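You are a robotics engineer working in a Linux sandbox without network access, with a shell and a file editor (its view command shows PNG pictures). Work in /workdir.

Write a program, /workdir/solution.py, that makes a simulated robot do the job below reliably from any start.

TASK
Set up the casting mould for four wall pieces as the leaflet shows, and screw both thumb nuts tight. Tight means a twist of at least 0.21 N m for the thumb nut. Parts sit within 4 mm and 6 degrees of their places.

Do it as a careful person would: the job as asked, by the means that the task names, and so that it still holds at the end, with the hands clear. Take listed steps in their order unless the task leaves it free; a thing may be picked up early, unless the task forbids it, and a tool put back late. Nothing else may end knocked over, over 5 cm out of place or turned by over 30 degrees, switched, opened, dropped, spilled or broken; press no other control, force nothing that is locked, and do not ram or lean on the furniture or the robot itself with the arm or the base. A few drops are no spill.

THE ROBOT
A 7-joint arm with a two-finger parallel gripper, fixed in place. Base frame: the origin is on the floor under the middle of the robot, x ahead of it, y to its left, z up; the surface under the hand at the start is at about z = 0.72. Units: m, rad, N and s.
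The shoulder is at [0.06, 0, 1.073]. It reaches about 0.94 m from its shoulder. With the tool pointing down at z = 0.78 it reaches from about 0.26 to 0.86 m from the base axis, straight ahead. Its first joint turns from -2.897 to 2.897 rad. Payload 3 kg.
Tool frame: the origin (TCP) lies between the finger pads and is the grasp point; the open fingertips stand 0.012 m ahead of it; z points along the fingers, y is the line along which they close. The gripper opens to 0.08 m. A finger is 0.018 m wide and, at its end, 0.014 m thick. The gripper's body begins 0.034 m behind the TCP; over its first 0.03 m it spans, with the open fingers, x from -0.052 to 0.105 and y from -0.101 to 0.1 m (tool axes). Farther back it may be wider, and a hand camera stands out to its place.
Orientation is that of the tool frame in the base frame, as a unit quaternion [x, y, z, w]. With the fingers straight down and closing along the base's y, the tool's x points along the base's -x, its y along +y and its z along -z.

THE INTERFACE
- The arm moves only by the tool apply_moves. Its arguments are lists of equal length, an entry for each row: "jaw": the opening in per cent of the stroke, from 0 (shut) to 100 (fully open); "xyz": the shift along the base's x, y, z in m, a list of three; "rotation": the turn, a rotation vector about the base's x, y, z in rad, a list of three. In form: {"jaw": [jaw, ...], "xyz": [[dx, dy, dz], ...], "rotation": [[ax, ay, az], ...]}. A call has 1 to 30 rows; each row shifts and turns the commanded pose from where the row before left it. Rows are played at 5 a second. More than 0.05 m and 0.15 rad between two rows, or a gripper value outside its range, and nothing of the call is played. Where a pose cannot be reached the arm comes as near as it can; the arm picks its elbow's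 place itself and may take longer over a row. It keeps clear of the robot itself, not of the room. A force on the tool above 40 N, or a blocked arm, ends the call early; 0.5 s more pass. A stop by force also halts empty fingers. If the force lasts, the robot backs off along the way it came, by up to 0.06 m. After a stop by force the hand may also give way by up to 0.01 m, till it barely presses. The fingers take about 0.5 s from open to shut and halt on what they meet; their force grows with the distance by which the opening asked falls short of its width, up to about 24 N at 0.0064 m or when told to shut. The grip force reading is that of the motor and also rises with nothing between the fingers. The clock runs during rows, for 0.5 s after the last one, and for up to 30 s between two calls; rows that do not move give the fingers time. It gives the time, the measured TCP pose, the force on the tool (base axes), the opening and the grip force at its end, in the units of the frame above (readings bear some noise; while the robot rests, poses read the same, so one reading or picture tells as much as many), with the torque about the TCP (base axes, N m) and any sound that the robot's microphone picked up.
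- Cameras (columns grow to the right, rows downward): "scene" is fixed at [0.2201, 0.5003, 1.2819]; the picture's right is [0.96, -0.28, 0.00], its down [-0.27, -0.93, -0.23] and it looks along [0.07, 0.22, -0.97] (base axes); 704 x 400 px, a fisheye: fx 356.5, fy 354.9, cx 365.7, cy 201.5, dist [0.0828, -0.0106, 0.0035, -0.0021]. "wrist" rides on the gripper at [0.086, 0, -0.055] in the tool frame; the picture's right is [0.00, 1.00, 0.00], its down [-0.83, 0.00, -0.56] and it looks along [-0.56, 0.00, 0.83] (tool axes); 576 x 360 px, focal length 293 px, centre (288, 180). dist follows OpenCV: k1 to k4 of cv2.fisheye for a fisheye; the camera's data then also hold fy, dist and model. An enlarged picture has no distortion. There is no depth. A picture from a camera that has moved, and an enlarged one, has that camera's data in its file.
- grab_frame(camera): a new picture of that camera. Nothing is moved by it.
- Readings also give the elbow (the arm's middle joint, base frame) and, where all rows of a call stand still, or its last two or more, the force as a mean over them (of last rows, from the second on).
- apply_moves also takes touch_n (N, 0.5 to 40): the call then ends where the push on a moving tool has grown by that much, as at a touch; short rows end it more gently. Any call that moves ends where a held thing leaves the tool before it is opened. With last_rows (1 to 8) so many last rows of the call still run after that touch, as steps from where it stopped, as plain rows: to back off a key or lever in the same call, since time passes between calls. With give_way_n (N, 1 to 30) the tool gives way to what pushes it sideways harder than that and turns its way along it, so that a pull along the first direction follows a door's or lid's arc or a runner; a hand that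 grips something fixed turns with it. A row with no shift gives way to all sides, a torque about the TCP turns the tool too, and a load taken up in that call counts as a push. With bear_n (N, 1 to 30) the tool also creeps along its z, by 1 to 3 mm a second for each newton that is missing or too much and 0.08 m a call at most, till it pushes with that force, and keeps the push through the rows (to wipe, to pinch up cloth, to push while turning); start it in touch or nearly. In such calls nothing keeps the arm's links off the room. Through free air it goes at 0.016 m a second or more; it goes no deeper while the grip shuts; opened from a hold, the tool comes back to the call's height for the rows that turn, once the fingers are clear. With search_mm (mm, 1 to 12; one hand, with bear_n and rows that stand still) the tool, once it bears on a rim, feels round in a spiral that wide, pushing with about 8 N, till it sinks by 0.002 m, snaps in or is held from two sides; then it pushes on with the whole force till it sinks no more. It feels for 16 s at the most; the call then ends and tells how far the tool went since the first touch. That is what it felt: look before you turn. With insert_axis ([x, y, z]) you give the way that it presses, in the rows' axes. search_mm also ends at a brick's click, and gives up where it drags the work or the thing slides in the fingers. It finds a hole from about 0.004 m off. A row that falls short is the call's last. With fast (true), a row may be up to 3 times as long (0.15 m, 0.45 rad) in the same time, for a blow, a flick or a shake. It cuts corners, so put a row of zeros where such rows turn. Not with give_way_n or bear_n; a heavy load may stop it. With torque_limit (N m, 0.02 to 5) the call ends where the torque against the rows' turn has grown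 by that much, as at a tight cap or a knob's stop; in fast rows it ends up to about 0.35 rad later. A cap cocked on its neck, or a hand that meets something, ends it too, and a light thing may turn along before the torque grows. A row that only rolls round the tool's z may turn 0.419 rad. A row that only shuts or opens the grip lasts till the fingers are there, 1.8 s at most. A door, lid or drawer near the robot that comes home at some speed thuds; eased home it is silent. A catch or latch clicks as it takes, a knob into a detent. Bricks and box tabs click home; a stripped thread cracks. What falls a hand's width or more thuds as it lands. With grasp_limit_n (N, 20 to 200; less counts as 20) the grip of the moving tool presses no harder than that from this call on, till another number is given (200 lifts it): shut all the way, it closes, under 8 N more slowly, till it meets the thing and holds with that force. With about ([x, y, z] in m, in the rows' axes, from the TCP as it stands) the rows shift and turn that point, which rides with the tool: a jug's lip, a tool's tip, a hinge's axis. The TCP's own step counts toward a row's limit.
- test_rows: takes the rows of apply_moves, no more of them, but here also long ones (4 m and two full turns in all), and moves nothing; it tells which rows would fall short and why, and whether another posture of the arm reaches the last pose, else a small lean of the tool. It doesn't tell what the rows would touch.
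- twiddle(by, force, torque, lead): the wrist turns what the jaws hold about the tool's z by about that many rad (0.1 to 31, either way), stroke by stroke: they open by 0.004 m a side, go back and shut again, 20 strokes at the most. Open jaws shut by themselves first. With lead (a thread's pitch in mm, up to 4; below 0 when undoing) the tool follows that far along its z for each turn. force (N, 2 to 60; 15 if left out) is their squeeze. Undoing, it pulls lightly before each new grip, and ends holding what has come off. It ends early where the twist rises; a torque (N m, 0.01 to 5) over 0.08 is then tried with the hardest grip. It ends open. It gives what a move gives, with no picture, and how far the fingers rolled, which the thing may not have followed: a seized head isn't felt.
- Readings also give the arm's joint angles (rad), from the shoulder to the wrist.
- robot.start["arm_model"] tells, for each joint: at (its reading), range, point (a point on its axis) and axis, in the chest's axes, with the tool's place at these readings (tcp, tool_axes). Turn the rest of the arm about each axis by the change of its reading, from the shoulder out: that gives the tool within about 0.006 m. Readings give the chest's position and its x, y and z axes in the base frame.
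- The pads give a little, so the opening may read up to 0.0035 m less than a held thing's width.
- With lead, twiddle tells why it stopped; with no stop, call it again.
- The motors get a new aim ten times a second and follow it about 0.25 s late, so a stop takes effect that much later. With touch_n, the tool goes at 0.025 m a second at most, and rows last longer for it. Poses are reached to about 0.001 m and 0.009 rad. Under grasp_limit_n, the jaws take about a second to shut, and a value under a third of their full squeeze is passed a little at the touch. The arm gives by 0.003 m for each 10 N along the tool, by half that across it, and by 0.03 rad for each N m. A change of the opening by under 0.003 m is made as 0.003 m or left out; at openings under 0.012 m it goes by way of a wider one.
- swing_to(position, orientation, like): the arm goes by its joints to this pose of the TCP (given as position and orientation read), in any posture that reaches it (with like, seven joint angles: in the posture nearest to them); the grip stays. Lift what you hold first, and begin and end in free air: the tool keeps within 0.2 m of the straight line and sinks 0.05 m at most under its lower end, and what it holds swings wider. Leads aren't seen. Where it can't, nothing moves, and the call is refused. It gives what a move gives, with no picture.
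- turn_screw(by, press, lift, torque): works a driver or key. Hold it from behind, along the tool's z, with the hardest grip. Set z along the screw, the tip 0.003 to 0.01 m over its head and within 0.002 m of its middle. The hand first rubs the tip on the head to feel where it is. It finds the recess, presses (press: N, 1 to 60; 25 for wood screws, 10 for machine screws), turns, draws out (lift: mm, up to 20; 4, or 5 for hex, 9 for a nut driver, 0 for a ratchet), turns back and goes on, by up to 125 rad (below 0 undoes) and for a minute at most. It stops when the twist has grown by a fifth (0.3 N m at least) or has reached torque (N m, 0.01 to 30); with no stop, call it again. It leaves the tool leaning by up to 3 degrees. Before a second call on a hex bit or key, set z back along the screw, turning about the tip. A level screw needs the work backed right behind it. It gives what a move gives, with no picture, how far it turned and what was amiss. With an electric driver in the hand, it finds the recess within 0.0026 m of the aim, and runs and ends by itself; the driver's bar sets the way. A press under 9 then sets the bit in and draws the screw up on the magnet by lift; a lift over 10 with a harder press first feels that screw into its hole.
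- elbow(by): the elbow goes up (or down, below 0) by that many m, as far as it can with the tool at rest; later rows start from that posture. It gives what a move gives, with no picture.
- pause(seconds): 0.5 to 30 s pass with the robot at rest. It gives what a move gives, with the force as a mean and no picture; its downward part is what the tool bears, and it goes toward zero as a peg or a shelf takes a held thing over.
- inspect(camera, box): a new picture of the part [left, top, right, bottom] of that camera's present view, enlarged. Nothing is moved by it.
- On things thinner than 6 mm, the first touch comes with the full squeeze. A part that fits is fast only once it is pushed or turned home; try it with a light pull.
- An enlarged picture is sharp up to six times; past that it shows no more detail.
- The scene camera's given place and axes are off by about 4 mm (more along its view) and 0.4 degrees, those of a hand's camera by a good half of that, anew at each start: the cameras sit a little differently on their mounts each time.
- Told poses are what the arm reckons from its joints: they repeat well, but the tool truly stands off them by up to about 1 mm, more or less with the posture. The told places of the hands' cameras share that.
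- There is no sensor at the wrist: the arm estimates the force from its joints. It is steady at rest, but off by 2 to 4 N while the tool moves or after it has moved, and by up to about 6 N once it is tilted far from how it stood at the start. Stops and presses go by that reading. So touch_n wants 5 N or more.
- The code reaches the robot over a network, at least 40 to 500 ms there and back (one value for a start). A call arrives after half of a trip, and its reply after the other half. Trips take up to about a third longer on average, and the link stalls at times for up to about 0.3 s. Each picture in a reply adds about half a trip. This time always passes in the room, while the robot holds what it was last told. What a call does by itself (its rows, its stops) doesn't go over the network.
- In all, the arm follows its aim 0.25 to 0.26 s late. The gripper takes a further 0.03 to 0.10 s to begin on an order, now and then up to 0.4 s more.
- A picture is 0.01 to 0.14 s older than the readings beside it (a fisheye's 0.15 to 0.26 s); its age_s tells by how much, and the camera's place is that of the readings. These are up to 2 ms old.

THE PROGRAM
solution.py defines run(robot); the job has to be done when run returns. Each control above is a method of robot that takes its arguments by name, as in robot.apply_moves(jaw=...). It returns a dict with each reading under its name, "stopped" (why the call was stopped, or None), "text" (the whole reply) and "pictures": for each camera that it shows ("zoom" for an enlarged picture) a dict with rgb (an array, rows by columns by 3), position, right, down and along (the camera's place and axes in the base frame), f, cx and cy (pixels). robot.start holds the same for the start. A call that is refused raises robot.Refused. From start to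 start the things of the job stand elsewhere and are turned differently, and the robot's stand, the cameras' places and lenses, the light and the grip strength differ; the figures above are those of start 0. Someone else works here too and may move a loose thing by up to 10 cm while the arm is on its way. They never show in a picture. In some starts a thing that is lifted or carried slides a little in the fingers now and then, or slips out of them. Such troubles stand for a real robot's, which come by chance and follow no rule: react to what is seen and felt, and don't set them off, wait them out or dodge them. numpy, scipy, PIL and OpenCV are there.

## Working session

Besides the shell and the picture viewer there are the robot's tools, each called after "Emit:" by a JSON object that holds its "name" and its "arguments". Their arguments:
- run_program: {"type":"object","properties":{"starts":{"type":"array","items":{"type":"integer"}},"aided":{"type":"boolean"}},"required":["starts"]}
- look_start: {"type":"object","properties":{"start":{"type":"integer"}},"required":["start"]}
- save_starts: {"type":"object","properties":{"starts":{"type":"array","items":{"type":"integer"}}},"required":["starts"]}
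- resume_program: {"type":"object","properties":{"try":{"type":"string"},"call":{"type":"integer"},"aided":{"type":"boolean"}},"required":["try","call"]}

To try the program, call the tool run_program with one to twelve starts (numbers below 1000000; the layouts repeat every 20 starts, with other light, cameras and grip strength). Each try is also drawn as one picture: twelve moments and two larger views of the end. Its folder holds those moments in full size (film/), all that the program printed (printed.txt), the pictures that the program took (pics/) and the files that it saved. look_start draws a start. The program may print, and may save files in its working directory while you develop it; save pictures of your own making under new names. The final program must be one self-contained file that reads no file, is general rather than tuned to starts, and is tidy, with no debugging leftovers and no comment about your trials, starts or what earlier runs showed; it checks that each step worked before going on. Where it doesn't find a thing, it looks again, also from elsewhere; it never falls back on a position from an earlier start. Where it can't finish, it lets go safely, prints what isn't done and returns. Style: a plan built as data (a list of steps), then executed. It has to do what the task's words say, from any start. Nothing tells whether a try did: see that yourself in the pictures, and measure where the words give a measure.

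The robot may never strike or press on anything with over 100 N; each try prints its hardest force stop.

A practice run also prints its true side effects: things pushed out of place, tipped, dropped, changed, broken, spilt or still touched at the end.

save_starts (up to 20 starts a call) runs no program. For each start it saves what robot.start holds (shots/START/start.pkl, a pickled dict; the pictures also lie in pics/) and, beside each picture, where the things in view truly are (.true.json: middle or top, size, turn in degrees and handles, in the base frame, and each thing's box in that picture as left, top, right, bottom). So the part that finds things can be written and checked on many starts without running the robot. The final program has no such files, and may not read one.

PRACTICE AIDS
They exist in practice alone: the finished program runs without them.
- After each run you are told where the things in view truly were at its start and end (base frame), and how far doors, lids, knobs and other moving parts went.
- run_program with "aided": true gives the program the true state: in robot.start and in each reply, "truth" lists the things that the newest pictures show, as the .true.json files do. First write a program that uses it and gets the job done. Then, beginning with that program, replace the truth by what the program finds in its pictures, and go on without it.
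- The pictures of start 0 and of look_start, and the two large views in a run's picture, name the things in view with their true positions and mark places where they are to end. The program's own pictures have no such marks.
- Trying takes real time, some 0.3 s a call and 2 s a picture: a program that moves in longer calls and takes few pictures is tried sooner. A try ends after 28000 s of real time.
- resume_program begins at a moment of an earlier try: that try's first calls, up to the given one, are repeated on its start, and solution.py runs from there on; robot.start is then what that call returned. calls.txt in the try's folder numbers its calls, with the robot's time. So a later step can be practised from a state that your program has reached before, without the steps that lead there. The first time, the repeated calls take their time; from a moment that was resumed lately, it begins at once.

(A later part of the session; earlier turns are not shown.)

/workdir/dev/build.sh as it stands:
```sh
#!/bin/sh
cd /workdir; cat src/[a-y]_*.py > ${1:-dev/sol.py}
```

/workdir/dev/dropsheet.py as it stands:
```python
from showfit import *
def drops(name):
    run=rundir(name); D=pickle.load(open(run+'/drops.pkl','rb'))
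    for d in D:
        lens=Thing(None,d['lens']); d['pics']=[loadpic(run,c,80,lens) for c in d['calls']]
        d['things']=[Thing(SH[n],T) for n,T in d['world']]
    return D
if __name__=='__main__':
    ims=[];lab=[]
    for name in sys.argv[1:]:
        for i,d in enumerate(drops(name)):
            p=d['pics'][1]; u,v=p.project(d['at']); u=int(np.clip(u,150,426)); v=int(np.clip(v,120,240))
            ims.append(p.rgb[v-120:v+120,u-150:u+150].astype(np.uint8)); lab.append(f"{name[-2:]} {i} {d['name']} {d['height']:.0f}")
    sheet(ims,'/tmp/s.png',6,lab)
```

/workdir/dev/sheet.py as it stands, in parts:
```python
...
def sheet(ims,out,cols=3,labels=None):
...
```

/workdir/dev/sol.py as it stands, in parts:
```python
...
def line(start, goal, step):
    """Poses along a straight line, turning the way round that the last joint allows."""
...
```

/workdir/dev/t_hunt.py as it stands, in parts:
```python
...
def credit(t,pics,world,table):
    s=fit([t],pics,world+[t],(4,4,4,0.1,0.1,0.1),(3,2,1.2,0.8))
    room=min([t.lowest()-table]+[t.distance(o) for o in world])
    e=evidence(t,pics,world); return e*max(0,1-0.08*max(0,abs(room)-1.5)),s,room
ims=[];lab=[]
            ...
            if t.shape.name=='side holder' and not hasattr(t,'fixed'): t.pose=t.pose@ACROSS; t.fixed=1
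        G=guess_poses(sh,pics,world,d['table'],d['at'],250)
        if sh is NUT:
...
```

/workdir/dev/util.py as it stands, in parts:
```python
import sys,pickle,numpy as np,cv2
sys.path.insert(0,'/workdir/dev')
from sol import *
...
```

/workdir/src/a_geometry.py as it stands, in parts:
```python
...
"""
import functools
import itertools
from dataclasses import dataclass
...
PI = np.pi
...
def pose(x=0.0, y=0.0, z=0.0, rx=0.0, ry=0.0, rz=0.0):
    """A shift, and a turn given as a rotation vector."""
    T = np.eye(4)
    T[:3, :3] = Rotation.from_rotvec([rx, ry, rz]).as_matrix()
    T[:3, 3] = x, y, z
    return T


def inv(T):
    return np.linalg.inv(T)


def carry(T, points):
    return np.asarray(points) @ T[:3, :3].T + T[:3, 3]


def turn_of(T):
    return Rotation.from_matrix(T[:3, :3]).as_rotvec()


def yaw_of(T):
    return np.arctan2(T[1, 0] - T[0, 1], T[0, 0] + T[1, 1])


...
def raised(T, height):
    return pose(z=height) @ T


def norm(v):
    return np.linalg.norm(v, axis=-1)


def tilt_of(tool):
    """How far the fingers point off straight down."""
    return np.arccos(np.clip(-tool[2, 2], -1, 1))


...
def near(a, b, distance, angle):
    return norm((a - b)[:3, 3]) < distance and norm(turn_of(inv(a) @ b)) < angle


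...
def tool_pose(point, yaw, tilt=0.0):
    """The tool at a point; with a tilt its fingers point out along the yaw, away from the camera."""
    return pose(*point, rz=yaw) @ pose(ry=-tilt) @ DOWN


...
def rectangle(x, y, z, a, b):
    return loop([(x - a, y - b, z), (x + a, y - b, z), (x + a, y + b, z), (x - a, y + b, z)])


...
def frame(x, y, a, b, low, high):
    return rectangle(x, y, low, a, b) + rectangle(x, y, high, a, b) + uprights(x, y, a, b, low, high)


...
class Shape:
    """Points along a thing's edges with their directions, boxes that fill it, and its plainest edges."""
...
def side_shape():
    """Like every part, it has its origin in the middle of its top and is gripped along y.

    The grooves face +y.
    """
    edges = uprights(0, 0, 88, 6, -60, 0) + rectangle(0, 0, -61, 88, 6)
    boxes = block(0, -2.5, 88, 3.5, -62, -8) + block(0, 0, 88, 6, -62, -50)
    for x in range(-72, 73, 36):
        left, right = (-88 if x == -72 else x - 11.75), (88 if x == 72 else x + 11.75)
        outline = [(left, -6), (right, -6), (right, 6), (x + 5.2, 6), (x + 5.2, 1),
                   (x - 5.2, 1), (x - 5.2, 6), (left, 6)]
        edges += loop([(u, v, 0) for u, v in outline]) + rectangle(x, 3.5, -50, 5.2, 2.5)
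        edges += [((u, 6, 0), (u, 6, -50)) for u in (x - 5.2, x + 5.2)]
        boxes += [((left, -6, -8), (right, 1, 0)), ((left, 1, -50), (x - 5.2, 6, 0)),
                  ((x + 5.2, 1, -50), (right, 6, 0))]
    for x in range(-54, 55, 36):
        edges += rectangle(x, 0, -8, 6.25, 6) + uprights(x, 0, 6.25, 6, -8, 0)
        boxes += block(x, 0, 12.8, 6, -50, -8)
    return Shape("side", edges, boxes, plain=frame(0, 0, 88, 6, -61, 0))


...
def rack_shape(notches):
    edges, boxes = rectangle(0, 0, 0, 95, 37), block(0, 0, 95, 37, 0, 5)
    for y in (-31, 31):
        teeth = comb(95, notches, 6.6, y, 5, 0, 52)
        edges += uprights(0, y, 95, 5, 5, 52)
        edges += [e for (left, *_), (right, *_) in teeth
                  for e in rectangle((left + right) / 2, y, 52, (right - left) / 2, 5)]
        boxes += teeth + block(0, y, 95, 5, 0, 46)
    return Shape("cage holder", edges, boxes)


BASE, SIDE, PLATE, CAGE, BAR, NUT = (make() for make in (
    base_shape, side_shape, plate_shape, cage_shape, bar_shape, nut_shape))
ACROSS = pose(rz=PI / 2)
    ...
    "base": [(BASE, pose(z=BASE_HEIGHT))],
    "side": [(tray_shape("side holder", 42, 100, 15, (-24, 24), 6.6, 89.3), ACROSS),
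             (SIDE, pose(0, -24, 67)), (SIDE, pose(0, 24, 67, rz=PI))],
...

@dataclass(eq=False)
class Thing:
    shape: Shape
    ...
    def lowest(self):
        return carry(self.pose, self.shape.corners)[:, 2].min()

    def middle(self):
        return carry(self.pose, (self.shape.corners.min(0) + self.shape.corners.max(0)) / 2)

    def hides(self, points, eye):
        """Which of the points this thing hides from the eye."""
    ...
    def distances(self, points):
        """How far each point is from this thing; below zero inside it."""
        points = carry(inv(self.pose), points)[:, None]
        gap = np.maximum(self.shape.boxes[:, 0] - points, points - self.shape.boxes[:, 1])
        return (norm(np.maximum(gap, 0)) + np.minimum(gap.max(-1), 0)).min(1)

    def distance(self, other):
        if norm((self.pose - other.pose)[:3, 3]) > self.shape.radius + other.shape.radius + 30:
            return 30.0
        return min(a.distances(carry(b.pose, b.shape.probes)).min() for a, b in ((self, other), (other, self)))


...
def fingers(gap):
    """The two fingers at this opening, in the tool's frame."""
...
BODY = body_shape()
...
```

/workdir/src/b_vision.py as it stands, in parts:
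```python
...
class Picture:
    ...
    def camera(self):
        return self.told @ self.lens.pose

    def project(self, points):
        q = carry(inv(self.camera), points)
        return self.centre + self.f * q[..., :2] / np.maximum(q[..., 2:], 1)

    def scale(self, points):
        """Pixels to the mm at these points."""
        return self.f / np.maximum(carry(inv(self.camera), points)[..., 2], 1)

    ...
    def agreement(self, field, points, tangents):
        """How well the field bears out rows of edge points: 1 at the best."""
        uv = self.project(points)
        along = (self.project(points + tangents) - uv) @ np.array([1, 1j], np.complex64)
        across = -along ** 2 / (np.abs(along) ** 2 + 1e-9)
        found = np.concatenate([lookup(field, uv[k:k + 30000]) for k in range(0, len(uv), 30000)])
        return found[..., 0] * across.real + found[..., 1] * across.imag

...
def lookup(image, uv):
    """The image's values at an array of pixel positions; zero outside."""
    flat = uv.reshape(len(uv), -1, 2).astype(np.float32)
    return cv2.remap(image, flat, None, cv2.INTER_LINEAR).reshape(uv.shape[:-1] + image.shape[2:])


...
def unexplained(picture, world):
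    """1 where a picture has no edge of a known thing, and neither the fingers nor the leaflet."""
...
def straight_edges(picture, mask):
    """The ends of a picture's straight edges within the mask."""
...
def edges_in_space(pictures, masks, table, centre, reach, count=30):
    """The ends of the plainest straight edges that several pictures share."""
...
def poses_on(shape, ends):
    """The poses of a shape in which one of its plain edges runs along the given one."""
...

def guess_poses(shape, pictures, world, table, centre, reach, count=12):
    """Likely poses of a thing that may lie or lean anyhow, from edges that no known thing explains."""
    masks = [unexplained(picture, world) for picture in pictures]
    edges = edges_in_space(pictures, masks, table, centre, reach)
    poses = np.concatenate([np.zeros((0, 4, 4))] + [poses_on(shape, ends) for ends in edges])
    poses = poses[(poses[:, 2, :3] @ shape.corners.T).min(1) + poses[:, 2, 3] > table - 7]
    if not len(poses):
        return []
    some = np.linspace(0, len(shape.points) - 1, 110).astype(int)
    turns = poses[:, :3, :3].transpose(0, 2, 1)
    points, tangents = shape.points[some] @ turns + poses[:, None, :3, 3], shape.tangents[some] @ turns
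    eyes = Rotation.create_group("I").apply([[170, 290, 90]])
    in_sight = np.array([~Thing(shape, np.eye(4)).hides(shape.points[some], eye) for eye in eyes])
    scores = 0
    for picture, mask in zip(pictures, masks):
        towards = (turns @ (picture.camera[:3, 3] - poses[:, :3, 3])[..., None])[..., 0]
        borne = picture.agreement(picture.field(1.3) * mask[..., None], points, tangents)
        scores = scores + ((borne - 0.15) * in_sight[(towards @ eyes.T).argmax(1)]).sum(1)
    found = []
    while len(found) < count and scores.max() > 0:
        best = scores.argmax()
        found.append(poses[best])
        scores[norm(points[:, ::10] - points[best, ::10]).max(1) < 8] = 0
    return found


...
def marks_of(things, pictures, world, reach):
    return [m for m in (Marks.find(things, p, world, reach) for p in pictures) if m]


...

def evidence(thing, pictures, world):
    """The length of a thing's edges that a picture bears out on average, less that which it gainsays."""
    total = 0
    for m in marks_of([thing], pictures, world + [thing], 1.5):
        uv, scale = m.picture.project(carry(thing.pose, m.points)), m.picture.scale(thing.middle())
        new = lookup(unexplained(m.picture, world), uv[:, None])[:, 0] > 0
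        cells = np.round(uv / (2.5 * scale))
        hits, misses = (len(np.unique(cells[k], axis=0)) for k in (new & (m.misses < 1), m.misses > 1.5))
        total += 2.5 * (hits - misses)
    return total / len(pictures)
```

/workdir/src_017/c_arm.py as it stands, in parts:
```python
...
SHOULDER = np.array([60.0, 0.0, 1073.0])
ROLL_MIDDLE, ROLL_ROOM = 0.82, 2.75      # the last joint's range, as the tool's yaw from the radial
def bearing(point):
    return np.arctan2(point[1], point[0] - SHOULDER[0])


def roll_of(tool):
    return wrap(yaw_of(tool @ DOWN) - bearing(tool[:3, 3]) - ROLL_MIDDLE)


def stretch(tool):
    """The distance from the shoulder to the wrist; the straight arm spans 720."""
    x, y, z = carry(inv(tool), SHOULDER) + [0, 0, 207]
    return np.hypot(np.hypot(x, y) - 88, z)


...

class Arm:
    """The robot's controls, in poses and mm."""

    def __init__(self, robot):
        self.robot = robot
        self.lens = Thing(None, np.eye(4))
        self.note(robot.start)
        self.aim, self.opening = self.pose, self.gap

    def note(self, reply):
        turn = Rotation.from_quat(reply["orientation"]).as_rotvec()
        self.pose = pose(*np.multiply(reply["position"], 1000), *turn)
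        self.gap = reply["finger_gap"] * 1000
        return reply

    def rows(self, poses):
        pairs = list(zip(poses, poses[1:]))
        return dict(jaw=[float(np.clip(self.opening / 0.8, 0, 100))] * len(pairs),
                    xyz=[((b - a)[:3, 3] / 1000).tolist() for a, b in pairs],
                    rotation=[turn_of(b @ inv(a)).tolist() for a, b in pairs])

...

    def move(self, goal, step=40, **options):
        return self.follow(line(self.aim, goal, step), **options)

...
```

View /tmp/s.png

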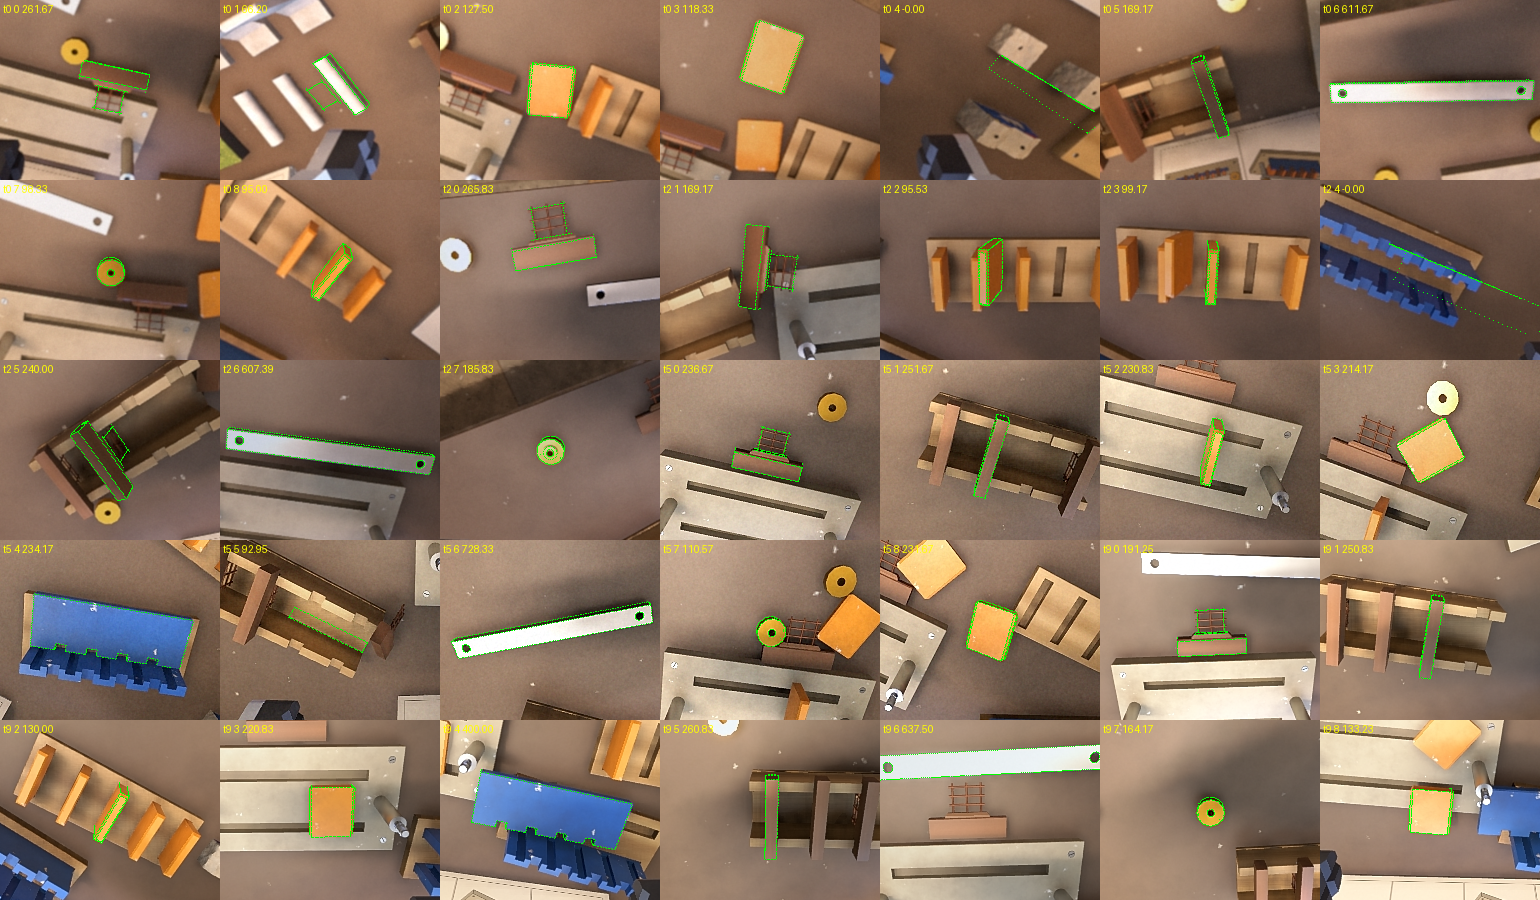

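```bash
cd /workdir && cat > /tmp/t.py <<'E'
import sys; sys.path.insert(0,'/workdir/dev')
from dropsheet import *
ims=[]
for name,i in (('019_start0',1),('019_start5',5),('019_start2',4)):
    d=drops(name)[i]; world=d['things']
    for t in world:
        if t.shape.name=='side holder': t.pose=t.pose@ACROSS
    pics=d['pics']; masks=[unexplained(p,world) for p in pics]
    E=edges_in_space(pics,masks,d['table'],d['at'],250)
    for p,m in zip(pics,masks):
        im=cv2.resize((255*(p.rgb/255)**0.6*(0.6+0.4*m[...,None])).astype(np.uint8),None,fx=2,fy=2,interpolation=cv2.INTER_CUBIC)
        for a,b in straight_edges(p,m): cv2.line(im,tuple((2*a+.5).astype(int)),tuple((2*b+.5).astype(int)),(255,0,0),1)
        for e in E: a,b=p.project(e); cv2.line(im,tuple((2*a+.5).astype(int)),tuple((2*b+.5).astype(int)),(0,255,0),1)
        u,v=2*p.project(d['at']+[0,0,25]); u=int(np.clip(u,260,892)); v=int(np.clip(v,170,550)); ims.append(im[v-170:v+170,u-260:u+260])
sheet(ims,'/tmp/s.png',3,['']*9)
E
python /tmp/t.py
```

```text
(no output)
```

View /tmp/s.png

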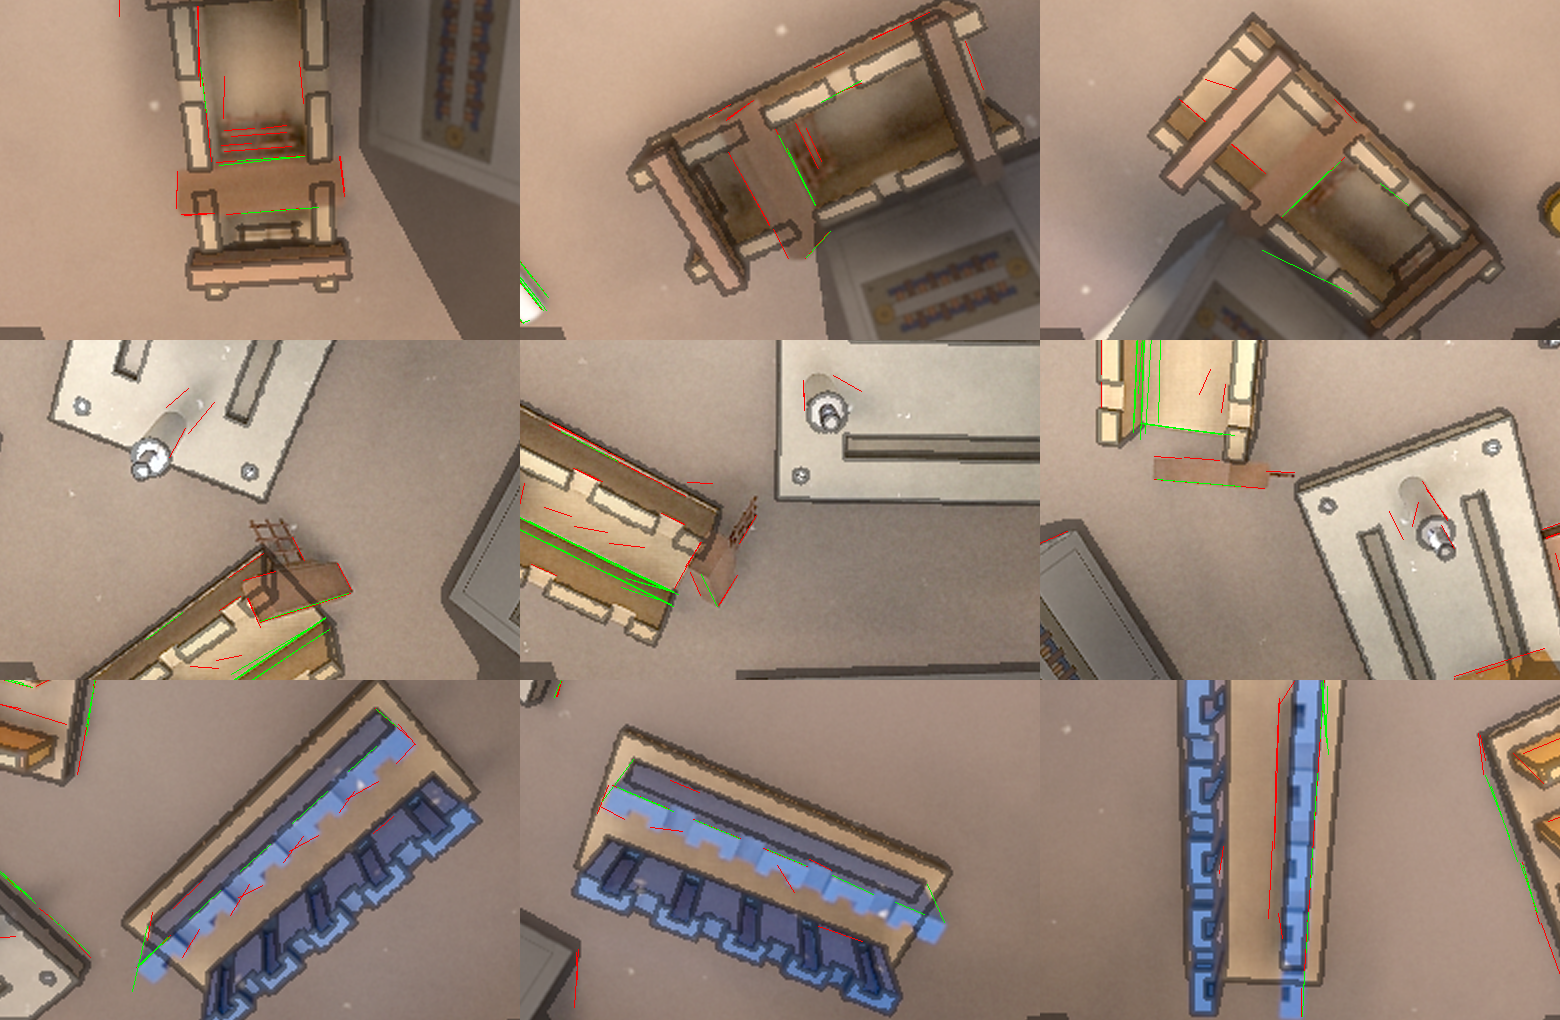

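```bash
cd /workdir && python - <<'E'
p='src/a_geometry.py'; s=open(p).read()
s=s.replace('''    return Shape("side", edges, boxes, plain=frame(0, 0, 88, 6, -61, 0))''','''    teeth = [((x - 11.75, -6, 0), (x + 11.75, -6, 0)) for x in (-36, 0, 36)]
    return Shape("side", edges, boxes, plain=frame(0, 0, 88, 6, -61, 0) + teeth)''')
s=s.replace("edges, boxes = rectangle(0, 0, 0, 95, 37), block","edges, boxes = rectangle(0, 0, 0, 95, 37) + rectangle(0, 0, 5, 95, 26), block")
open(p,'w').write(s)
p='src/b_vision.py'; s=open(p).read()
a=s.index("def guess_poses"); b=s.index("@dataclass\nclass Marks")
s=s[:a]+'''def guess_poses(shape, pictures, masks, table, centre, reach, count=36):
    """Likely poses of a thing that may lie or lean anyhow, from the edges within the masks."""
    some = np.linspace(0, len(shape.points) - 1, 110).astype(int)
    eyes = Rotation.create_group("I").apply([[170, 290, 90]])
    in_sight = np.array([~Thing(shape, np.eye(4)).hides(shape.points[some], eye) for eye in eyes])
    fields = [picture.field(1.3) * mask[..., None] for picture, mask in zip(pictures, masks)]
    guesses = []
    for ends in edges_in_space(pictures, masks, table, centre, reach):
        poses = poses_on(shape, ends)
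        poses = poses[(poses[:, 2, :3] @ shape.corners.T).min(1) + poses[:, 2, 3] > table - 7]
        if not len(poses):
            continue
        turns, scores = poses[:, :3, :3].transpose(0, 2, 1), 0
        points, tangents = shape.points[some] @ turns + poses[:, None, :3, 3], shape.tangents[some] @ turns
        for picture, field in zip(pictures, fields):
            towards = (turns @ (picture.camera[:3, 3] - poses[:, :3, 3])[..., None])[..., 0]
            borne = picture.agreement(field, points, tangents) - 0.15
            scores = scores + (borne * in_sight[(towards @ eyes.T).argmax(1)]).sum(1)
        for _ in range(3):
            best = scores.argmax()
            guesses.append((scores[best], poses[best]))
            scores[norm(points - points[best]).max(1) < 10] = -np.inf
    found = []
    for score, guess in sorted(guesses, key=lambda option: -option[0]):
        if score > 0 and not any(near(guess, other, 4, 0.12) for other in found):
            found.append(guess)
    return found[:count]


'''+s[b:]
a=s.index("def evidence")
s=s[:a]+'''def evidence(thing, pictures, masks, world):
    """The length of a thing's edges that a picture bears out within its mask, less that which it gainsays."""
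    total = 0
    for picture, mask in zip(pictures, masks):
        for m in marks_of([thing], [picture], world + [thing], 1.5):
            uv = picture.project(carry(thing.pose, m.points))
            cells = np.round(uv / (2.5 * picture.scale(thing.middle())))
            hits, misses = (lookup(mask, uv)[:, 0] > 0) & (m.misses < 1), m.misses > 1.5
            total += 2.5 * (len(np.unique(cells[hits], axis=0)) - len(np.unique(cells[misses], axis=0)))
    return total / len(pictures)
'''
s=s.replace("(lookup(mask, uv)[:, 0] > 0)","(lookup(mask, uv) > 0)")
open(p,'w').write(s)
p='dev/t_hunt.py'; s=open(p).read()
s=s.replace("evidence(t,pics,world)","evidence(t,pics,masks,world)").replace("G=guess_poses(sh,pics,world,","masks=[unexplained(p,world) for p in pics]; G=guess_poses(sh,pics,masks,")
open(p,'w').write(s)
E
dev/build.sh; python dev/t_hunt.py 019_start0 019_start2 019_start5 019_start9 | grep -v "bar\|nut" | cut -c1-150
```

```text
t0 0 cage [261.67   0.79  -0.62] k 0 [318. 463. 737.] z [-0.   -0.93 -0.37] next [78.8   0.59 -2.52] 1.5s 4.7s
t0 1 cage [93.92  0.58 -3.49] k 17 [825.  91. 728.] z [-0.05  0.99 -0.1 ] next [44.03  0.5  -3.17] 1.3s 4.8s
t0 2 plate [133.33   0.6    0.74] k 10 [238. 498. 727.] z [ 0.02 -1.    0.01] next [] 1.2s 5.6s
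t0 3 plate [118.33   0.62   1.22] k 16 [193. 416. 727.] z [0.01 1.   0.01] next [] 1.1s 5.9s
t0 4 side [48.01  0.66 -4.88] k 6 [285. 678. 756.] z [0.   0.04 1.  ] next [-0.    0.63 30.  ] 3.2s 8.4s
t0 5 cage [162.5    0.77   0.03] k 2 [596. 309. 759.] z [-0.   -0.01  1.  ] next [ 6.67  0.52 -0.95] 1.7s 4.8s
t0 8 plate [95.    0.7  -0.18] k 0 [ 95. 609. 752.] z [-0.03 -0.02  1.  ] next [25.49  0.5  -5.5 ] 0.9s 5.0s
t2 0 cage [255.     0.72   0.5 ] k 2 [334. 220. 726.] z [0.   1.   0.08] next [167.5    0.68  -0.62] 1.0s 4.4s
t2 1 cage [151.67   0.7    0.83] k 8 [453. 331. 741.] z [-0.07 -0.94 -0.35] next [122.     0.63  -3.04] 1.5s 4.6s
t2 2 plate [95.53  0.82 -4.25] k 0 [162. 557. 760.] z [ 0.   -0.33 -0.94] next [53.46  0.73 -2.7 ] 1.3s 4.3s
t2 3 plate [99.17  0.75 -0.59] k 8 [131. 572. 751.] z [-0.    0.05  1.  ] next [54.82  0.64 -6.32] 0.9s 4.6s
t2 4 side [431.67   0.93  -1.08] k 2 [259. 704. 756.] z [-0.01  0.01  1.  ] next [84.53  0.67 -3.16] 3.2s 9.2s
t2 5 cage [231.67   0.78   0.17] k 2 [595. 273. 763.] z [-0.    0.49  0.87] next [50.    0.55  0.72] 1.5s 4.2s
t5 0 cage [236.67   0.78  -0.97] k 0 [345. 472. 724.] z [ 0.01 -0.99  0.13] next [156.67   0.62   0.14] 1.3s 4.5s
t5 1 cage [242.5    0.83   0.13] k 0 [647. 374. 759.] z [-0.01 -0.01  1.  ] next [142.28   0.64  -2.53] 1.6s 4.4s
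t5 2 plate [231.67   0.87   0.14] k 2 [376. 547. 766.] z [-0.  0.  1.] next [93.33  0.57 -0.21] 1.6s 4.5s
t5 3 plate [214.17   0.78   0.18] k 0 [290. 502. 726.] z [-0.   -1.   -0.02] next [174.17   0.72  -0.35] 1.0s 5.1s
t5 4 side [240.83   0.91  -1.35] k 13 [195. 774. 741.] z [-0.   -1.    0.02] next [-0.    0.48 15.26] 2.8s 9.0s
t5 5 cage [149.07   0.8   -2.17] k 0 [578. 493. 750.] z [-0.77  0.3   0.57] next [50.83  0.6   0.23] 1.1s 4.2s
t5 8 plate [235.     0.79  -0.27] k 31 [231. 599. 734.] z [ 0.   -0.92 -0.39] next [188.46   0.76  -4.91] 0.8s 4.9s
t9 0 cage [198.71   0.74  -2.58] k 18 [438. 351. 724.] z [0.   0.99 0.16] next [191.25   0.76  -2.24] 1.0s 4.6s
t9 1 cage [239.17   0.87   0.03] k 3 [721. 311. 759.] z [0. 0. 1.] next [83.22  0.58 -1.88] 1.5s 3.9s
t9 2 plate [130.83   0.81  -0.35] k 5 [214. 604. 751.] z [ 0.   -0.01  1.  ] next [53.33  0.53 -1.24] 1.2s 4.7s
t9 3 plate [226.67   0.83  -0.44] k 6 [454. 436. 746.] z [ 0.01 -1.    0.  ] next [62.28  0.68 -5.95] 1.0s 4.3s
t9 4 side [400.     0.9   -1.28] k 2 [376. 574. 744.] z [ 0.03 -1.    0.03] next [28.16  0.54 -4.18] 3.2s 9.6s
t9 5 cage [255.     0.92  -0.08] k 3 [748. 219. 759.] z [-0.    0.02  1.  ] next [109.17   0.7   -0.08] 1.3s 4.5s
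t9 8 plate [152.69   0.77  -3.25] k 6 [486. 475. 746.] z [0.01 1.   0.02] next [133.29   0.74  -4.7 ] 0.8s 4.8s
```

```bash
cd /workdir && cat runs/01[67]_*/log.txt | awk '/STEP/{s=$0; sub(/.*STEP /,"",s); p=(s~/side/)?"side":(s~/plate/)?"plate":(s~/cage/)?"cage":(s~/bar/)?"bar":"nut"} $2=="lower"{c[p" "$4]++} END{for(k in c) print k,c[k]}' | sort | tr '\n' ';'; grep -h "twiddle" runs/017_start10/log.txt | cut -c1-420 | head -4
```

```text
bar 0.3 19;cage 0.3 43;cage 1.3 15;cage 3.3 1;nut 0 26;plate 1.3 1;plate 10.3 2;plate 17.3 1;plate 18.3 1;plate 23.3 1;plate 25.3 7;plate 26.3 17;plate 27.3 6;plate 5.3 2;plate 6.3 4;plate 7.3 11;plate 8.3 17;plate 9.3 14;side 0.3 41;[316]     twiddle 0 {'by': 25, 'force': 20, 'torque': 0.3, 'lead': 1.25} t725.3 [0.4435, 0.5757, 0.8365] F [0.8, 1.3, 1.6] T [-0.17, 0.15, 0.08] gap 0.0445 0.0 fingers rolled: 18.85 | strokes: 7
[317]     twiddle 0 {'by': 25, 'force': 20, 'torque': 0.3, 'lead': 1.25} t785.4 [0.4433, 0.5754, 0.8338] F [0.0, 0.3, 0.0] T [-0.05, 0.12, 0.17] gap 0.0445 0.0 fingers rolled: 15.533 | strokes: 6
[318]     twiddle 0 {'by': 25, 'force': 20, 'torque': 0.3, 'lead': 1.25} t846.7 [0.4433, 0.5758, 0.8342] F [-1.1, 0.5, -1.8] T [-0.09, -0.02, 0.09] gap 0.0442 0.0 fingers rolled: 6.353 | strokes: 8 | stopped: the twist at the wrist rose to the torque asked for
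[338]     twiddle 0 {'by': 25, 'force': 20, 'torque': 0.3, 'lead': 1.25} t944.5 [0.5902, 0.4284, 0.8372] F [1.7, 1.8, -0.7] T [-0.28, 0.27, 0.15] gap 0.0445 0.1 fingers rolled: 18.5 | strokes: 7
```

```bash
cd /workdir && python - <<'E'
p='src/c_arm.py'; s=open(p).read()
a=s.index("def stretch(tool):"); b=s.index("class Arm:")
s=s[:a]+'''def wrist_of(tool):
    """The middle of the wrist, with the elbow up. The straight arm holds it 720 from the shoulder."""
    along = tool[:3, 2]
    flange = tool[:3, 3] - 207 * along
    inward = np.r_[SHOULDER[:2] - flange[:2], 0]
    inward -= (inward @ along) * along
    return flange + 88 * inward / norm(inward)


def line(start, goal, step):
    """Poses from start to goal that keep their distance from the robot, turning as the last joint allows."""
    ends = np.array([[norm(T[:2, 3] - SHOULDER[:2]), bearing(T[:3, 3]), T[2, 3], roll_of(T)] for T in (start, goal)])
    yaws = ends[:, 1] + ends[:, 3] + ROLL_MIDDLE
    lean_a, lean_b = pose(rz=-yaws[0]) @ start, pose(rz=-yaws[1]) @ goal
    lean = turn_of(inv(lean_a) @ lean_b)
    way = (ends[1] - ends[0])[:3] * [1, ends[:, 0].max(), 1]
    count = int(max(norm(way) / step, (abs(yaws[1] - yaws[0]) + norm(lean)) / 0.13)) + 1
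    poses = []
    for share in np.linspace(0, 1, count + 1):
        radius, towards, z, roll = ends[0] + share * (ends[1] - ends[0])
        T = pose(rz=towards + roll + ROLL_MIDDLE) @ lean_a @ pose(0, 0, 0, *(share * lean))
        T[:3, 3] = SHOULDER[0] + radius * np.cos(towards), radius * np.sin(towards), z
        poses.append(T)
    return poses


def way_up(tool, distance):
    """The tool moved upward, as far as that can be done along the faces of its pads."""
    direction = [0, 0, 1] - tool[2, 1] * tool[:3, 1]
    return pose(*distance * direction / norm(direction)) @ tool


'''+s[b:]
s=s.replace('''        self.gap = reply["finger_gap"] * 1000
''','''        self.gap, self.joints = reply["finger_gap"] * 1000, reply["joint angles"]
''')
s=s.replace('''    def move(self, goal, step=40, **options):''','''    def can_follow(self, poses):
        some = [poses[k] for k in np.unique(np.linspace(0, len(poses) - 1, 31).round().astype(int))]
        return "fall short" not in self.robot.test_rows(**self.rows(some))["text"]

    def is_twisted(self):
        """Whether the elbow has wandered off to one side."""
        return abs(self.joints[0] - bearing(self.pose[:3, 3])) > 1.0

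    def untwist(self, height):
        """Swings the arm into its plain posture, with the tool at this height."""
        towards = bearing(self.pose[:3, 3])
        goal = tool_pose(SHOULDER * [1, 1, 0] + [560 * np.cos(towards), 560 * np.sin(towards), height], towards)
        with contextlib.suppress(self.robot.Refused):
            self.note(self.robot.swing_to(position=(goal[:3, 3] / 1000).tolist(),
                                          orientation=Rotation.from_matrix(goal[:3, :3]).as_quat().tolist(),
                                          like=[towards, 0.2, 0, 1.9, 0, 1.1, 0]))
            self.aim = self.pose

    def move(self, goal, step=40, **options):''')
open(p,'w').write(s)
p='src/a_geometry.py'; s=open(p).read()
s=s.replace("import functools\n","import contextlib\nimport functools\n")
open(p,'w').write(s)
p='src/b_vision.py'; s=open(p).read()
s=s.replace('''    total = 0
    for picture, mask in zip(pictures, masks):
        for m in marks_of''','''    totals = []
    for picture, mask in zip(pictures, masks):
        for m in marks_of''')
s=s.replace('''            total += 2.5 * (len(np.unique(cells[hits], axis=0)) - len(np.unique(cells[misses], axis=0)))
    return total / len(pictures)''','''            totals.append(2.5 * (len(np.unique(cells[hits], axis=0)) - len(np.unique(cells[misses], axis=0))))
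    return sum(totals) / max(len(totals), 3)''')
open(p,'w').write(s)
E
cat > src/d_grips.py <<'E'


# ---------------------------------------------------------------- ways to hold the parts

MOST_TILT = 1.15                         # of the tool from straight down
RELEASE_PLAY = 6                         # how much wider than the part the fingers open to let it go
PAD = np.array([(x, 0, z) for x in np.arange(-8, 9.0) for z in np.arange(-5.5, 12)])   # a point for each mm2


@dataclass(frozen=True, eq=False)
class Grip:
    tool: np.ndarray                     # in the part's frame
    width: float                         # between the faces that the fingers take
    opening: float = 0.0
    price: float = 0.0
    draw: np.ndarray = None              # how the closing fingers shift or tip the part
    vague: bool = False                  # a pinch on edges, in which the part may turn

    def approach(self, part):
        return part.pose @ (self.tool if self.draw is None else self.draw @ self.tool)


def headroom(tool, opening):
    """The height of the highest level surface that the hand keeps clear of."""
    return min(Thing(BODY, tool).lowest() - 3.5, Thing(fingers(round(opening)), tool).lowest() - 0.8)


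def top_grips(width, heights, along=(0,), tilts=(0,), shifts=(), leans=(), foot=0, turns=2):
    """Grips from above, by the part's faces; the plainest cost the least. A lean tips the part about its foot."""
    draws = [(None, 0, 0)] + [(pose(y=s * y), 2 * y, y / 8) for y in shifts for s in (-1, 1)]
    draws += [(pose(z=foot) @ pose(rx=s * a) @ pose(z=-foot), -2 * foot * a, 0.4 + 50 * a * a)
              for a in leans for s in (-1, 1)]
    grips = []
    for z, x, tilt, (draw, extra, price), play, k in itertools.product(
            heights, along, tilts, draws, (12, 5), range(turns)):
        price += 0.12 * abs(z - heights[0]) + abs(x - along[0]) / 60 + 2.5 * abs(tilt) + (play < 12)
        tool = pose(rz=2 * PI * k / turns) @ tool_pose((x, 0, z), 0, tilt)
        grips.append(Grip(tool, width, width + extra + play, price, draw))
    return sorted(grips, key=lambda grip: grip.price)


def round_grips(at, width, half, xs=(0,), zs=(0,), price=0.0, vague=False):
    """Grips from all round on two faces that lie width apart along the y of a frame, aimed at points of them."""
    grips = []
    for x, z, angle, short in itertools.product(xs, zs, np.arange(24) * PI / 12, (0, 4, 8, 11, 14)):
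        tool = pose(x, 0, z, ry=angle) @ pose(z=-short)
        area = (np.abs(carry(tool, PAD)[:, ::2]) < half).all(1).sum()
        if area >= 30:
            grips += [Grip(at @ tool @ pose(rz=k * PI), width, width + play,
                           price + 70 / area + np.hypot(x, z) / 90 + (play < 12), vague=vague)
                      for k in (0, 1) for play in (12, 6)]
    return grips


def both_ways(*values):
    return (0, *values, *(-v for v in values))


@dataclass(frozen=True, eq=False)
class Rest:
    """A way to put a part on the table."""
    turn: np.ndarray
    price: float = 0.0
    topples: bool = False                # the part falls over when it is let go

    def pose_for(self, shape):
        """The part's pose, on a table at the origin."""
        thing = Thing(shape, self.turn)
        return pose(*-thing.middle()[:2], -thing.lowest()) @ self.turn


@dataclass(frozen=True)
class Kind:
    """How a kind of part is handled."""
    shape: Shape
    entry: float                         # how far over its seat it first meets the mould
    slack: int                           # how far over its seat it may be let go
    ways: int                            # in how many ways round it fits its seat
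    grips: list                          # those with which it can be set in
    other_grips: list                    # those with which it can only be laid elsewhere
    rests: list                          # from which it can be taken for its seat
    flip: np.ndarray = None              # turns it upside down, if it is the same either way up

    def places(self, seat):
        return [seat @ pose(rz=k * 2 * PI / self.ways) for k in range(self.ways)]

    def righted(self, at):
        return at @ self.flip if self.flip is not None and at[2, 2] < 0 else at


EDGEWAYS = pose(rx=PI / 2)
ON_END = [Rest(pose(ry=s * PI / 2), 1) for s in (-1, 1)]
KINDS = {kind.shape.name: kind for kind in (
    Kind(SIDE, 12, 6, 1,
         top_grips(12, (-5, -1), (0, -36, 36, -72, 72), (0, 0.2, -0.2, 0.35, -0.35, -0.55), leans=(0.11, 0.2), foot=-57),
         round_grips(pose(z=-31) @ EDGEWAYS, 62, (88, 6), both_ways(36, 72))
         + round_grips(pose(z=-31), 12, (88, 31), both_ways(36, 72), both_ways(22)),
         [Rest(pose()), *ON_END]),
    Kind(PLATE, 50, 25, 2,
         top_grips(10, (-3, -1, 2, 5), tilts=(0, 0.2, -0.2, -0.4), leans=(0.1,), foot=-45),
         round_grips(pose(z=-25) @ ACROSS, 58.8, (5, 22.5), zs=both_ways(10, 18))
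         + round_grips(pose(z=-25) @ EDGEWAYS, 50, (26.9, 3.5), both_ways(12, 21))
         + round_grips(pose(z=-25), 10, (29.4, 22.5), both_ways(20), both_ways(15)),
         [Rest(pose()), Rest(pose(rx=PI)), *(Rest(r.turn, 5) for r in ON_END)], pose(z=-50, rx=PI)),
    Kind(CAGE, 45, 6, 2,
         top_grips(12, (-0.5, 1.5, 4, 6), (0, -12, 12), (0, 0.2, -0.2, -0.4, -0.6, -0.8, -0.95), leans=(0.08, 0.16),
                   foot=-22),
         round_grips(pose(z=-10), 12, (42, 9), both_ways(16, 32))
         + [g for x in (-33.5, 33.5) for g in round_grips(pose(x, 0, -11) @ EDGEWAYS, 22, (8.5, 5), both_ways(4, 8, 13))]
         + round_grips(pose(z=-45) @ ACROSS, 38, (2.5, 10), price=3)
         + [g for a in (-1, -0.5, 0.5, 1) for g in round_grips(
             pose(z=-10, rx=a), 12 * np.cos(a) + 20 * abs(np.sin(a)), (42, 6), both_ways(16, 33), price=3, vague=True)],
         ON_END),
    Kind(BAR, 21, 14, 2,
         top_grips(22, (2, 5), (-36, -50, -65, -90), (0, -0.3), shifts=(4, 12, 22)),
         top_grips(22, (2, 5), (0, 36, 65, 90), (0, -0.3), shifts=(4, 12, 22))
         + round_grips(pose(z=-6), 22, (118, 6), both_ways(36, 70, 95))
         + round_grips(pose(z=-6) @ EDGEWAYS, 12, (118, 11), both_ways(36, 70)),
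         [Rest(pose()), Rest(pose(rx=PI)), *(Rest(pose(rx=a), 3, True) for a in (-2.4, -0.74, 0.74, 2.4))],
         pose(z=-12, rx=PI)),
    Kind(NUT, 3, 0, 12,
         top_grips(31, (-1.5, 0.5, 3), turns=12),
         top_grips(31, (-1.5, 0.5, 3), tilts=(0.2, -0.2, 0.33, -0.4, -0.6), turns=12)
         + [g for k in range(6) for g in round_grips(pose(z=-6, rz=k * PI / 6), 31, (4.1, 6))],
         [Rest(pose()), *(Rest(pose(ry=a) @ pose(rz=k * PI / 6), 4 * a, True) for a in (0.78, 1.04) for k in range(12))]),
)}
E
cat > src/e_scene.py <<'E'


# ---------------------------------------------------------------- planning

DETOUR = 2.5                             # the price of laying a part elsewhere before it is set in


@dataclass(frozen=True, eq=False)
class Carry:
    """A way to carry a part to its seat or, as a detour, to another place on the table."""
    cost: float = np.inf
    part: Thing = None
    grip: Grip = None
    place: np.ndarray = None
    rest: Rest = None                    # for a detour


def cheapest(carries):
    return min(carries, key=lambda option: option.cost, default=Carry())


class Scene:
    """What is known of the table, and what that allows the hand to do."""

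    def __init__(self):
        self.table = 720.0
        self.mould = []                  # the base, and what has been set into it
        self.stock = []                  # groups on the table: a holder with its parts, or a part alone
        self.scenery = []
        self.clutter = np.zeros((0, 3))  # points of things that have no model
        self.area = None                 # points of the kit as it stood at first
        self.shunned = []                # poses of the hand that have given trouble, and their prices

    @property
    def base(self):
        return self.mould[0].pose

    def world(self, without=None):
        return [t for group in (self.mould, self.scenery, *self.stock) for t in group if t is not without]

    def group_of(self, part):
        return next(group for group in self.stock if part in group)

    def supply(self, name):
        return [t for group in self.stock for t in group if t.shape.name == name]

    def remove(self, part):
        self.stock = [rest for rest in ([t for t in group if t is not part] for group in self.stock) if rest]

    def room(self, thing, world):
        """The distance of a thing from the table and from the known things on it."""
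        return min([thing.lowest() - self.table, 30.0, *(thing.distance(t) for t in world)])

    def hand_room(self, tool, opening, world):
        """The room round the gripper's body with the wrist, and round the fingers."""
        wrist = wrist_of(tool)
        round_wrist = min([wrist[2] - self.table, *(t.distances([wrist])[0] for t in world)]) - 75
        return (min(round_wrist, self.room(Thing(BODY, tool), world)),
                self.room(Thing(fingers(round(opening)), tool), world))

    def crowding(self, thing, margin):
        """How many clutter points lie within the margin round a thing."""
        close = self.clutter[norm(self.clutter - thing.pose[:3, 3]) < thing.shape.radius + margin]
        return (thing.distances(close) < margin).sum()

    def strain(self, tool, opening, world):
        """How unwelcome a pose of the hand is: too near things, or near the arm's limits."""
        roll, tilt, arm = abs(roll_of(tool)), tilt_of(tool), wrist_of(tool) - SHOULDER
        span, spread = norm(arm), norm(arm[:2])
        if roll > ROLL_ROOM or tilt > MOST_TILT or span > 713 or spread < 160 or headroom(tool, opening) < self.table - 1:
            return np.inf
        body, tips = self.hand_room(tool, opening, world)
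        if body < 1.5 or tips < 0:
            return np.inf
        return (max(0, 1 - body / 20) ** 2 + max(0, 4 - body) + 2 * max(0, 1.2 - tips)
                + 0.02 * self.crowding(Thing(BODY, tool), 8)
                + max(0, span - 660) / 40 + max(0, span - 700) / 8 + max(0, 235 - spread) / 25
                + tilt ** 2 + 0.05 * roll ** 2 + 5 * max(0, roll - 2.5)
                + sum(price for bad, price in self.shunned if near(tool, bad, 25, 0.15)))

    def grip_cost(self, part, grip, world):
        cost = grip.price + self.strain(grip.approach(part), grip.opening, world + [part])
        if cost < np.inf and grip.draw is not None:
            before, after = (self.room(Thing(part.shape, raised(T, 10)), world)
                             for T in (part.pose, part.pose @ grip.draw))
            if after < min(1, before - 1):
                return np.inf
        return cost

    def release_height(self, place, grip, world, most):
        """How far over a place a part has to be let go for the hand to keep clear."""
        for height in range(most + 1):
            body, tips = self.hand_room(raised(place, height) @ grip.tool, grip.width + RELEASE_PLAY, world)
            if body > 2.5 and tips > 0.8:
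                break
        return height

    def best_place(self, kind, seat, grip, world):
        """Of the ways round in which a part fits its seat, the one that suits the hand: (cost, place)."""
        options = []
        for place in sorted(kind.places(seat), key=lambda p: abs(roll_of(p @ grip.tool)))[:5]:
            height = self.release_height(place, grip, world, kind.slack)
            tool = raised(place, height) @ grip.tool
            options.append((self.strain(tool, grip.width + RELEASE_PLAY, world) + 0.05 * height, place))
        return min(options, key=lambda option: option[0])

    def best_carry(self, part, world, seat=None):
        """The grip that suits a part where it is and at its seat."""
        kind, best = KINDS[part.shape.name], Carry()
        for grip in kind.grips:
            if grip.price >= best.cost:
                break
            cost, place = self.grip_cost(part, grip, world), None
            if cost < best.cost and seat is not None:
                more, place = self.best_place(kind, seat, grip, world)
                cost += more
            best = cheapest([best, Carry(cost, part, grip, place)])
        return best

    def open_places(self, shape, lying, world, cell=5):
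        """Poses for a lying part within the area that the kit takes up, the most open first: (price, pose)."""
        corner = self.area.min(0) - 150
        ground = np.zeros(((self.area.max(0) + 150 - corner) / cell).astype(int)[::-1], np.uint8)

        def outline(points):
            return cv2.convexHull(np.round((points[:, :2] - corner) / cell).astype(np.int32))

        cv2.fillConvexPoly(ground, outline(self.area), 1)
        ground = cv2.dilate(ground, np.ones((9, 9), np.uint8))
        for thing in world:
            cv2.fillConvexPoly(ground, outline(carry(thing.pose, thing.shape.corners)), 0)
        for point in self.clutter:
            cv2.circle(ground, outline(point[None])[0, 0].tolist(), 3, 0, -1)
        ground = cell * cv2.distanceTransform(ground, cv2.DIST_L2, 5)
        cells = 4 * np.argwhere(ground[::4, ::4] > 12)[:, ::-1]
        places = []
        for yaw in yaw_of(self.base) + np.arange(12) * PI / 6:
            footprint = carry(pose(rz=yaw) @ lying, shape.probes)[:, :2] / cell
            clear = lookup(ground, cells[:, None] + footprint).min(1)
            for (x, y), free in zip(corner + cell * cells[clear > 12], clear[clear > 12]):
                price = max(0, 60 - free) / 25 + max(0, abs(np.hypot(x, y) - 560) - 100) / 80
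                places.append((price, x, y, yaw))
        return [(price, pose(x, y, self.table, rz=yaw) @ lying) for price, x, y, yaw in sorted(places)[:240]]

    def best_spot(self, part, grip, rest, drop, onward):
        """Where to put a part, given how it is held and how it is to lie: (cost, place)."""
        kind, world = KINDS[part.shape.name], self.world(part)
        options = [(price + self.strain(place @ grip.tool, grip.width + RELEASE_PLAY, world), place)
                   for price, place in self.open_places(part.shape, raised(rest.pose_for(part.shape), drop), world)]
        best, tried = (np.inf, None), []
        for cost, place in sorted(options, key=lambda option: option[0]):
            if cost >= best[0] or len(tried) == 8:
                break
            if not any(near(place, other, 45, 0.3) for other in tried):
                tried.append(place)
                cost += 0 if rest.price > 3 or rest.topples else onward(Thing(part.shape, kind.righted(place)))
                best = min(best, (cost, place), key=lambda option: option[0])
        return best

    def best_detour(self, part, onward, limit):
        """A way to lay a part elsewhere for less than the limit; onward tells what it costs to take it from there."""
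        kind, world = KINDS[part.shape.name], self.world(part)
        as_it_is = Rest(pose(0, 0, 0, *turn_of(part.pose)), 12, True)
        lying = {rest: rest.pose_for(part.shape) for rest in (*kind.rests, as_it_is)}
        options = []
        for grip in kind.grips + kind.other_grips:
            tool = grip.approach(part)
            if tilt_of(tool) > MOST_TILT or headroom(tool, grip.opening) < self.table - 1:
                continue
            for rest in [as_it_is] if grip.vague else lying:
                there = lying[rest] @ grip.tool
                if tilt_of(there) < MOST_TILT:
                    drop = max(0, -headroom(there, grip.width + RELEASE_PLAY))
                    if drop <= (50 if rest.topples else 0):
                        price = DETOUR + rest.price + 0.06 * drop
                        least = price + grip.price + tilt_of(tool) ** 2 + tilt_of(there) ** 2
                        options.append((least, price, grip, rest, drop))
        grip_cost = functools.cache(lambda grip: self.grip_cost(part, grip, world))
        feasible = []
        for least, price, grip, rest, drop in sorted(options, key=lambda option: option[0]):
            if least > limit or len(feasible) > 40 and least > min(option[0] for option in feasible) + 2:
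                break
            if grip_cost(grip) < np.inf:
                least += grip_cost(grip) - grip.price - tilt_of(grip.approach(part)) ** 2
                feasible.append((least, price + grip_cost(grip), grip, rest, drop))
        best, tried = Carry(limit), []
        for least, price, grip, rest, drop in sorted(feasible, key=lambda option: option[0]):
            if least < best.cost - 1 and tried.count(rest) < 2 and len(tried) < 6:
                tried.append(rest)
                cost, place = self.best_spot(part, grip, rest, drop, onward)
                best = cheapest([best, Carry(price + cost, part, grip, place, rest)])
        return best if best.part else Carry()

    def plan(self, part, seat):
        """The best next move for a part that is to get to a seat."""
        world = self.world(part)
        direct = self.best_carry(part, world, seat)
        if direct.cost < DETOUR + 2:
            return direct
        return cheapest([direct, self.best_detour(part, lambda t: self.best_carry(t, world, seat).cost, direct.cost)])
E
```

```text
(no output)
```

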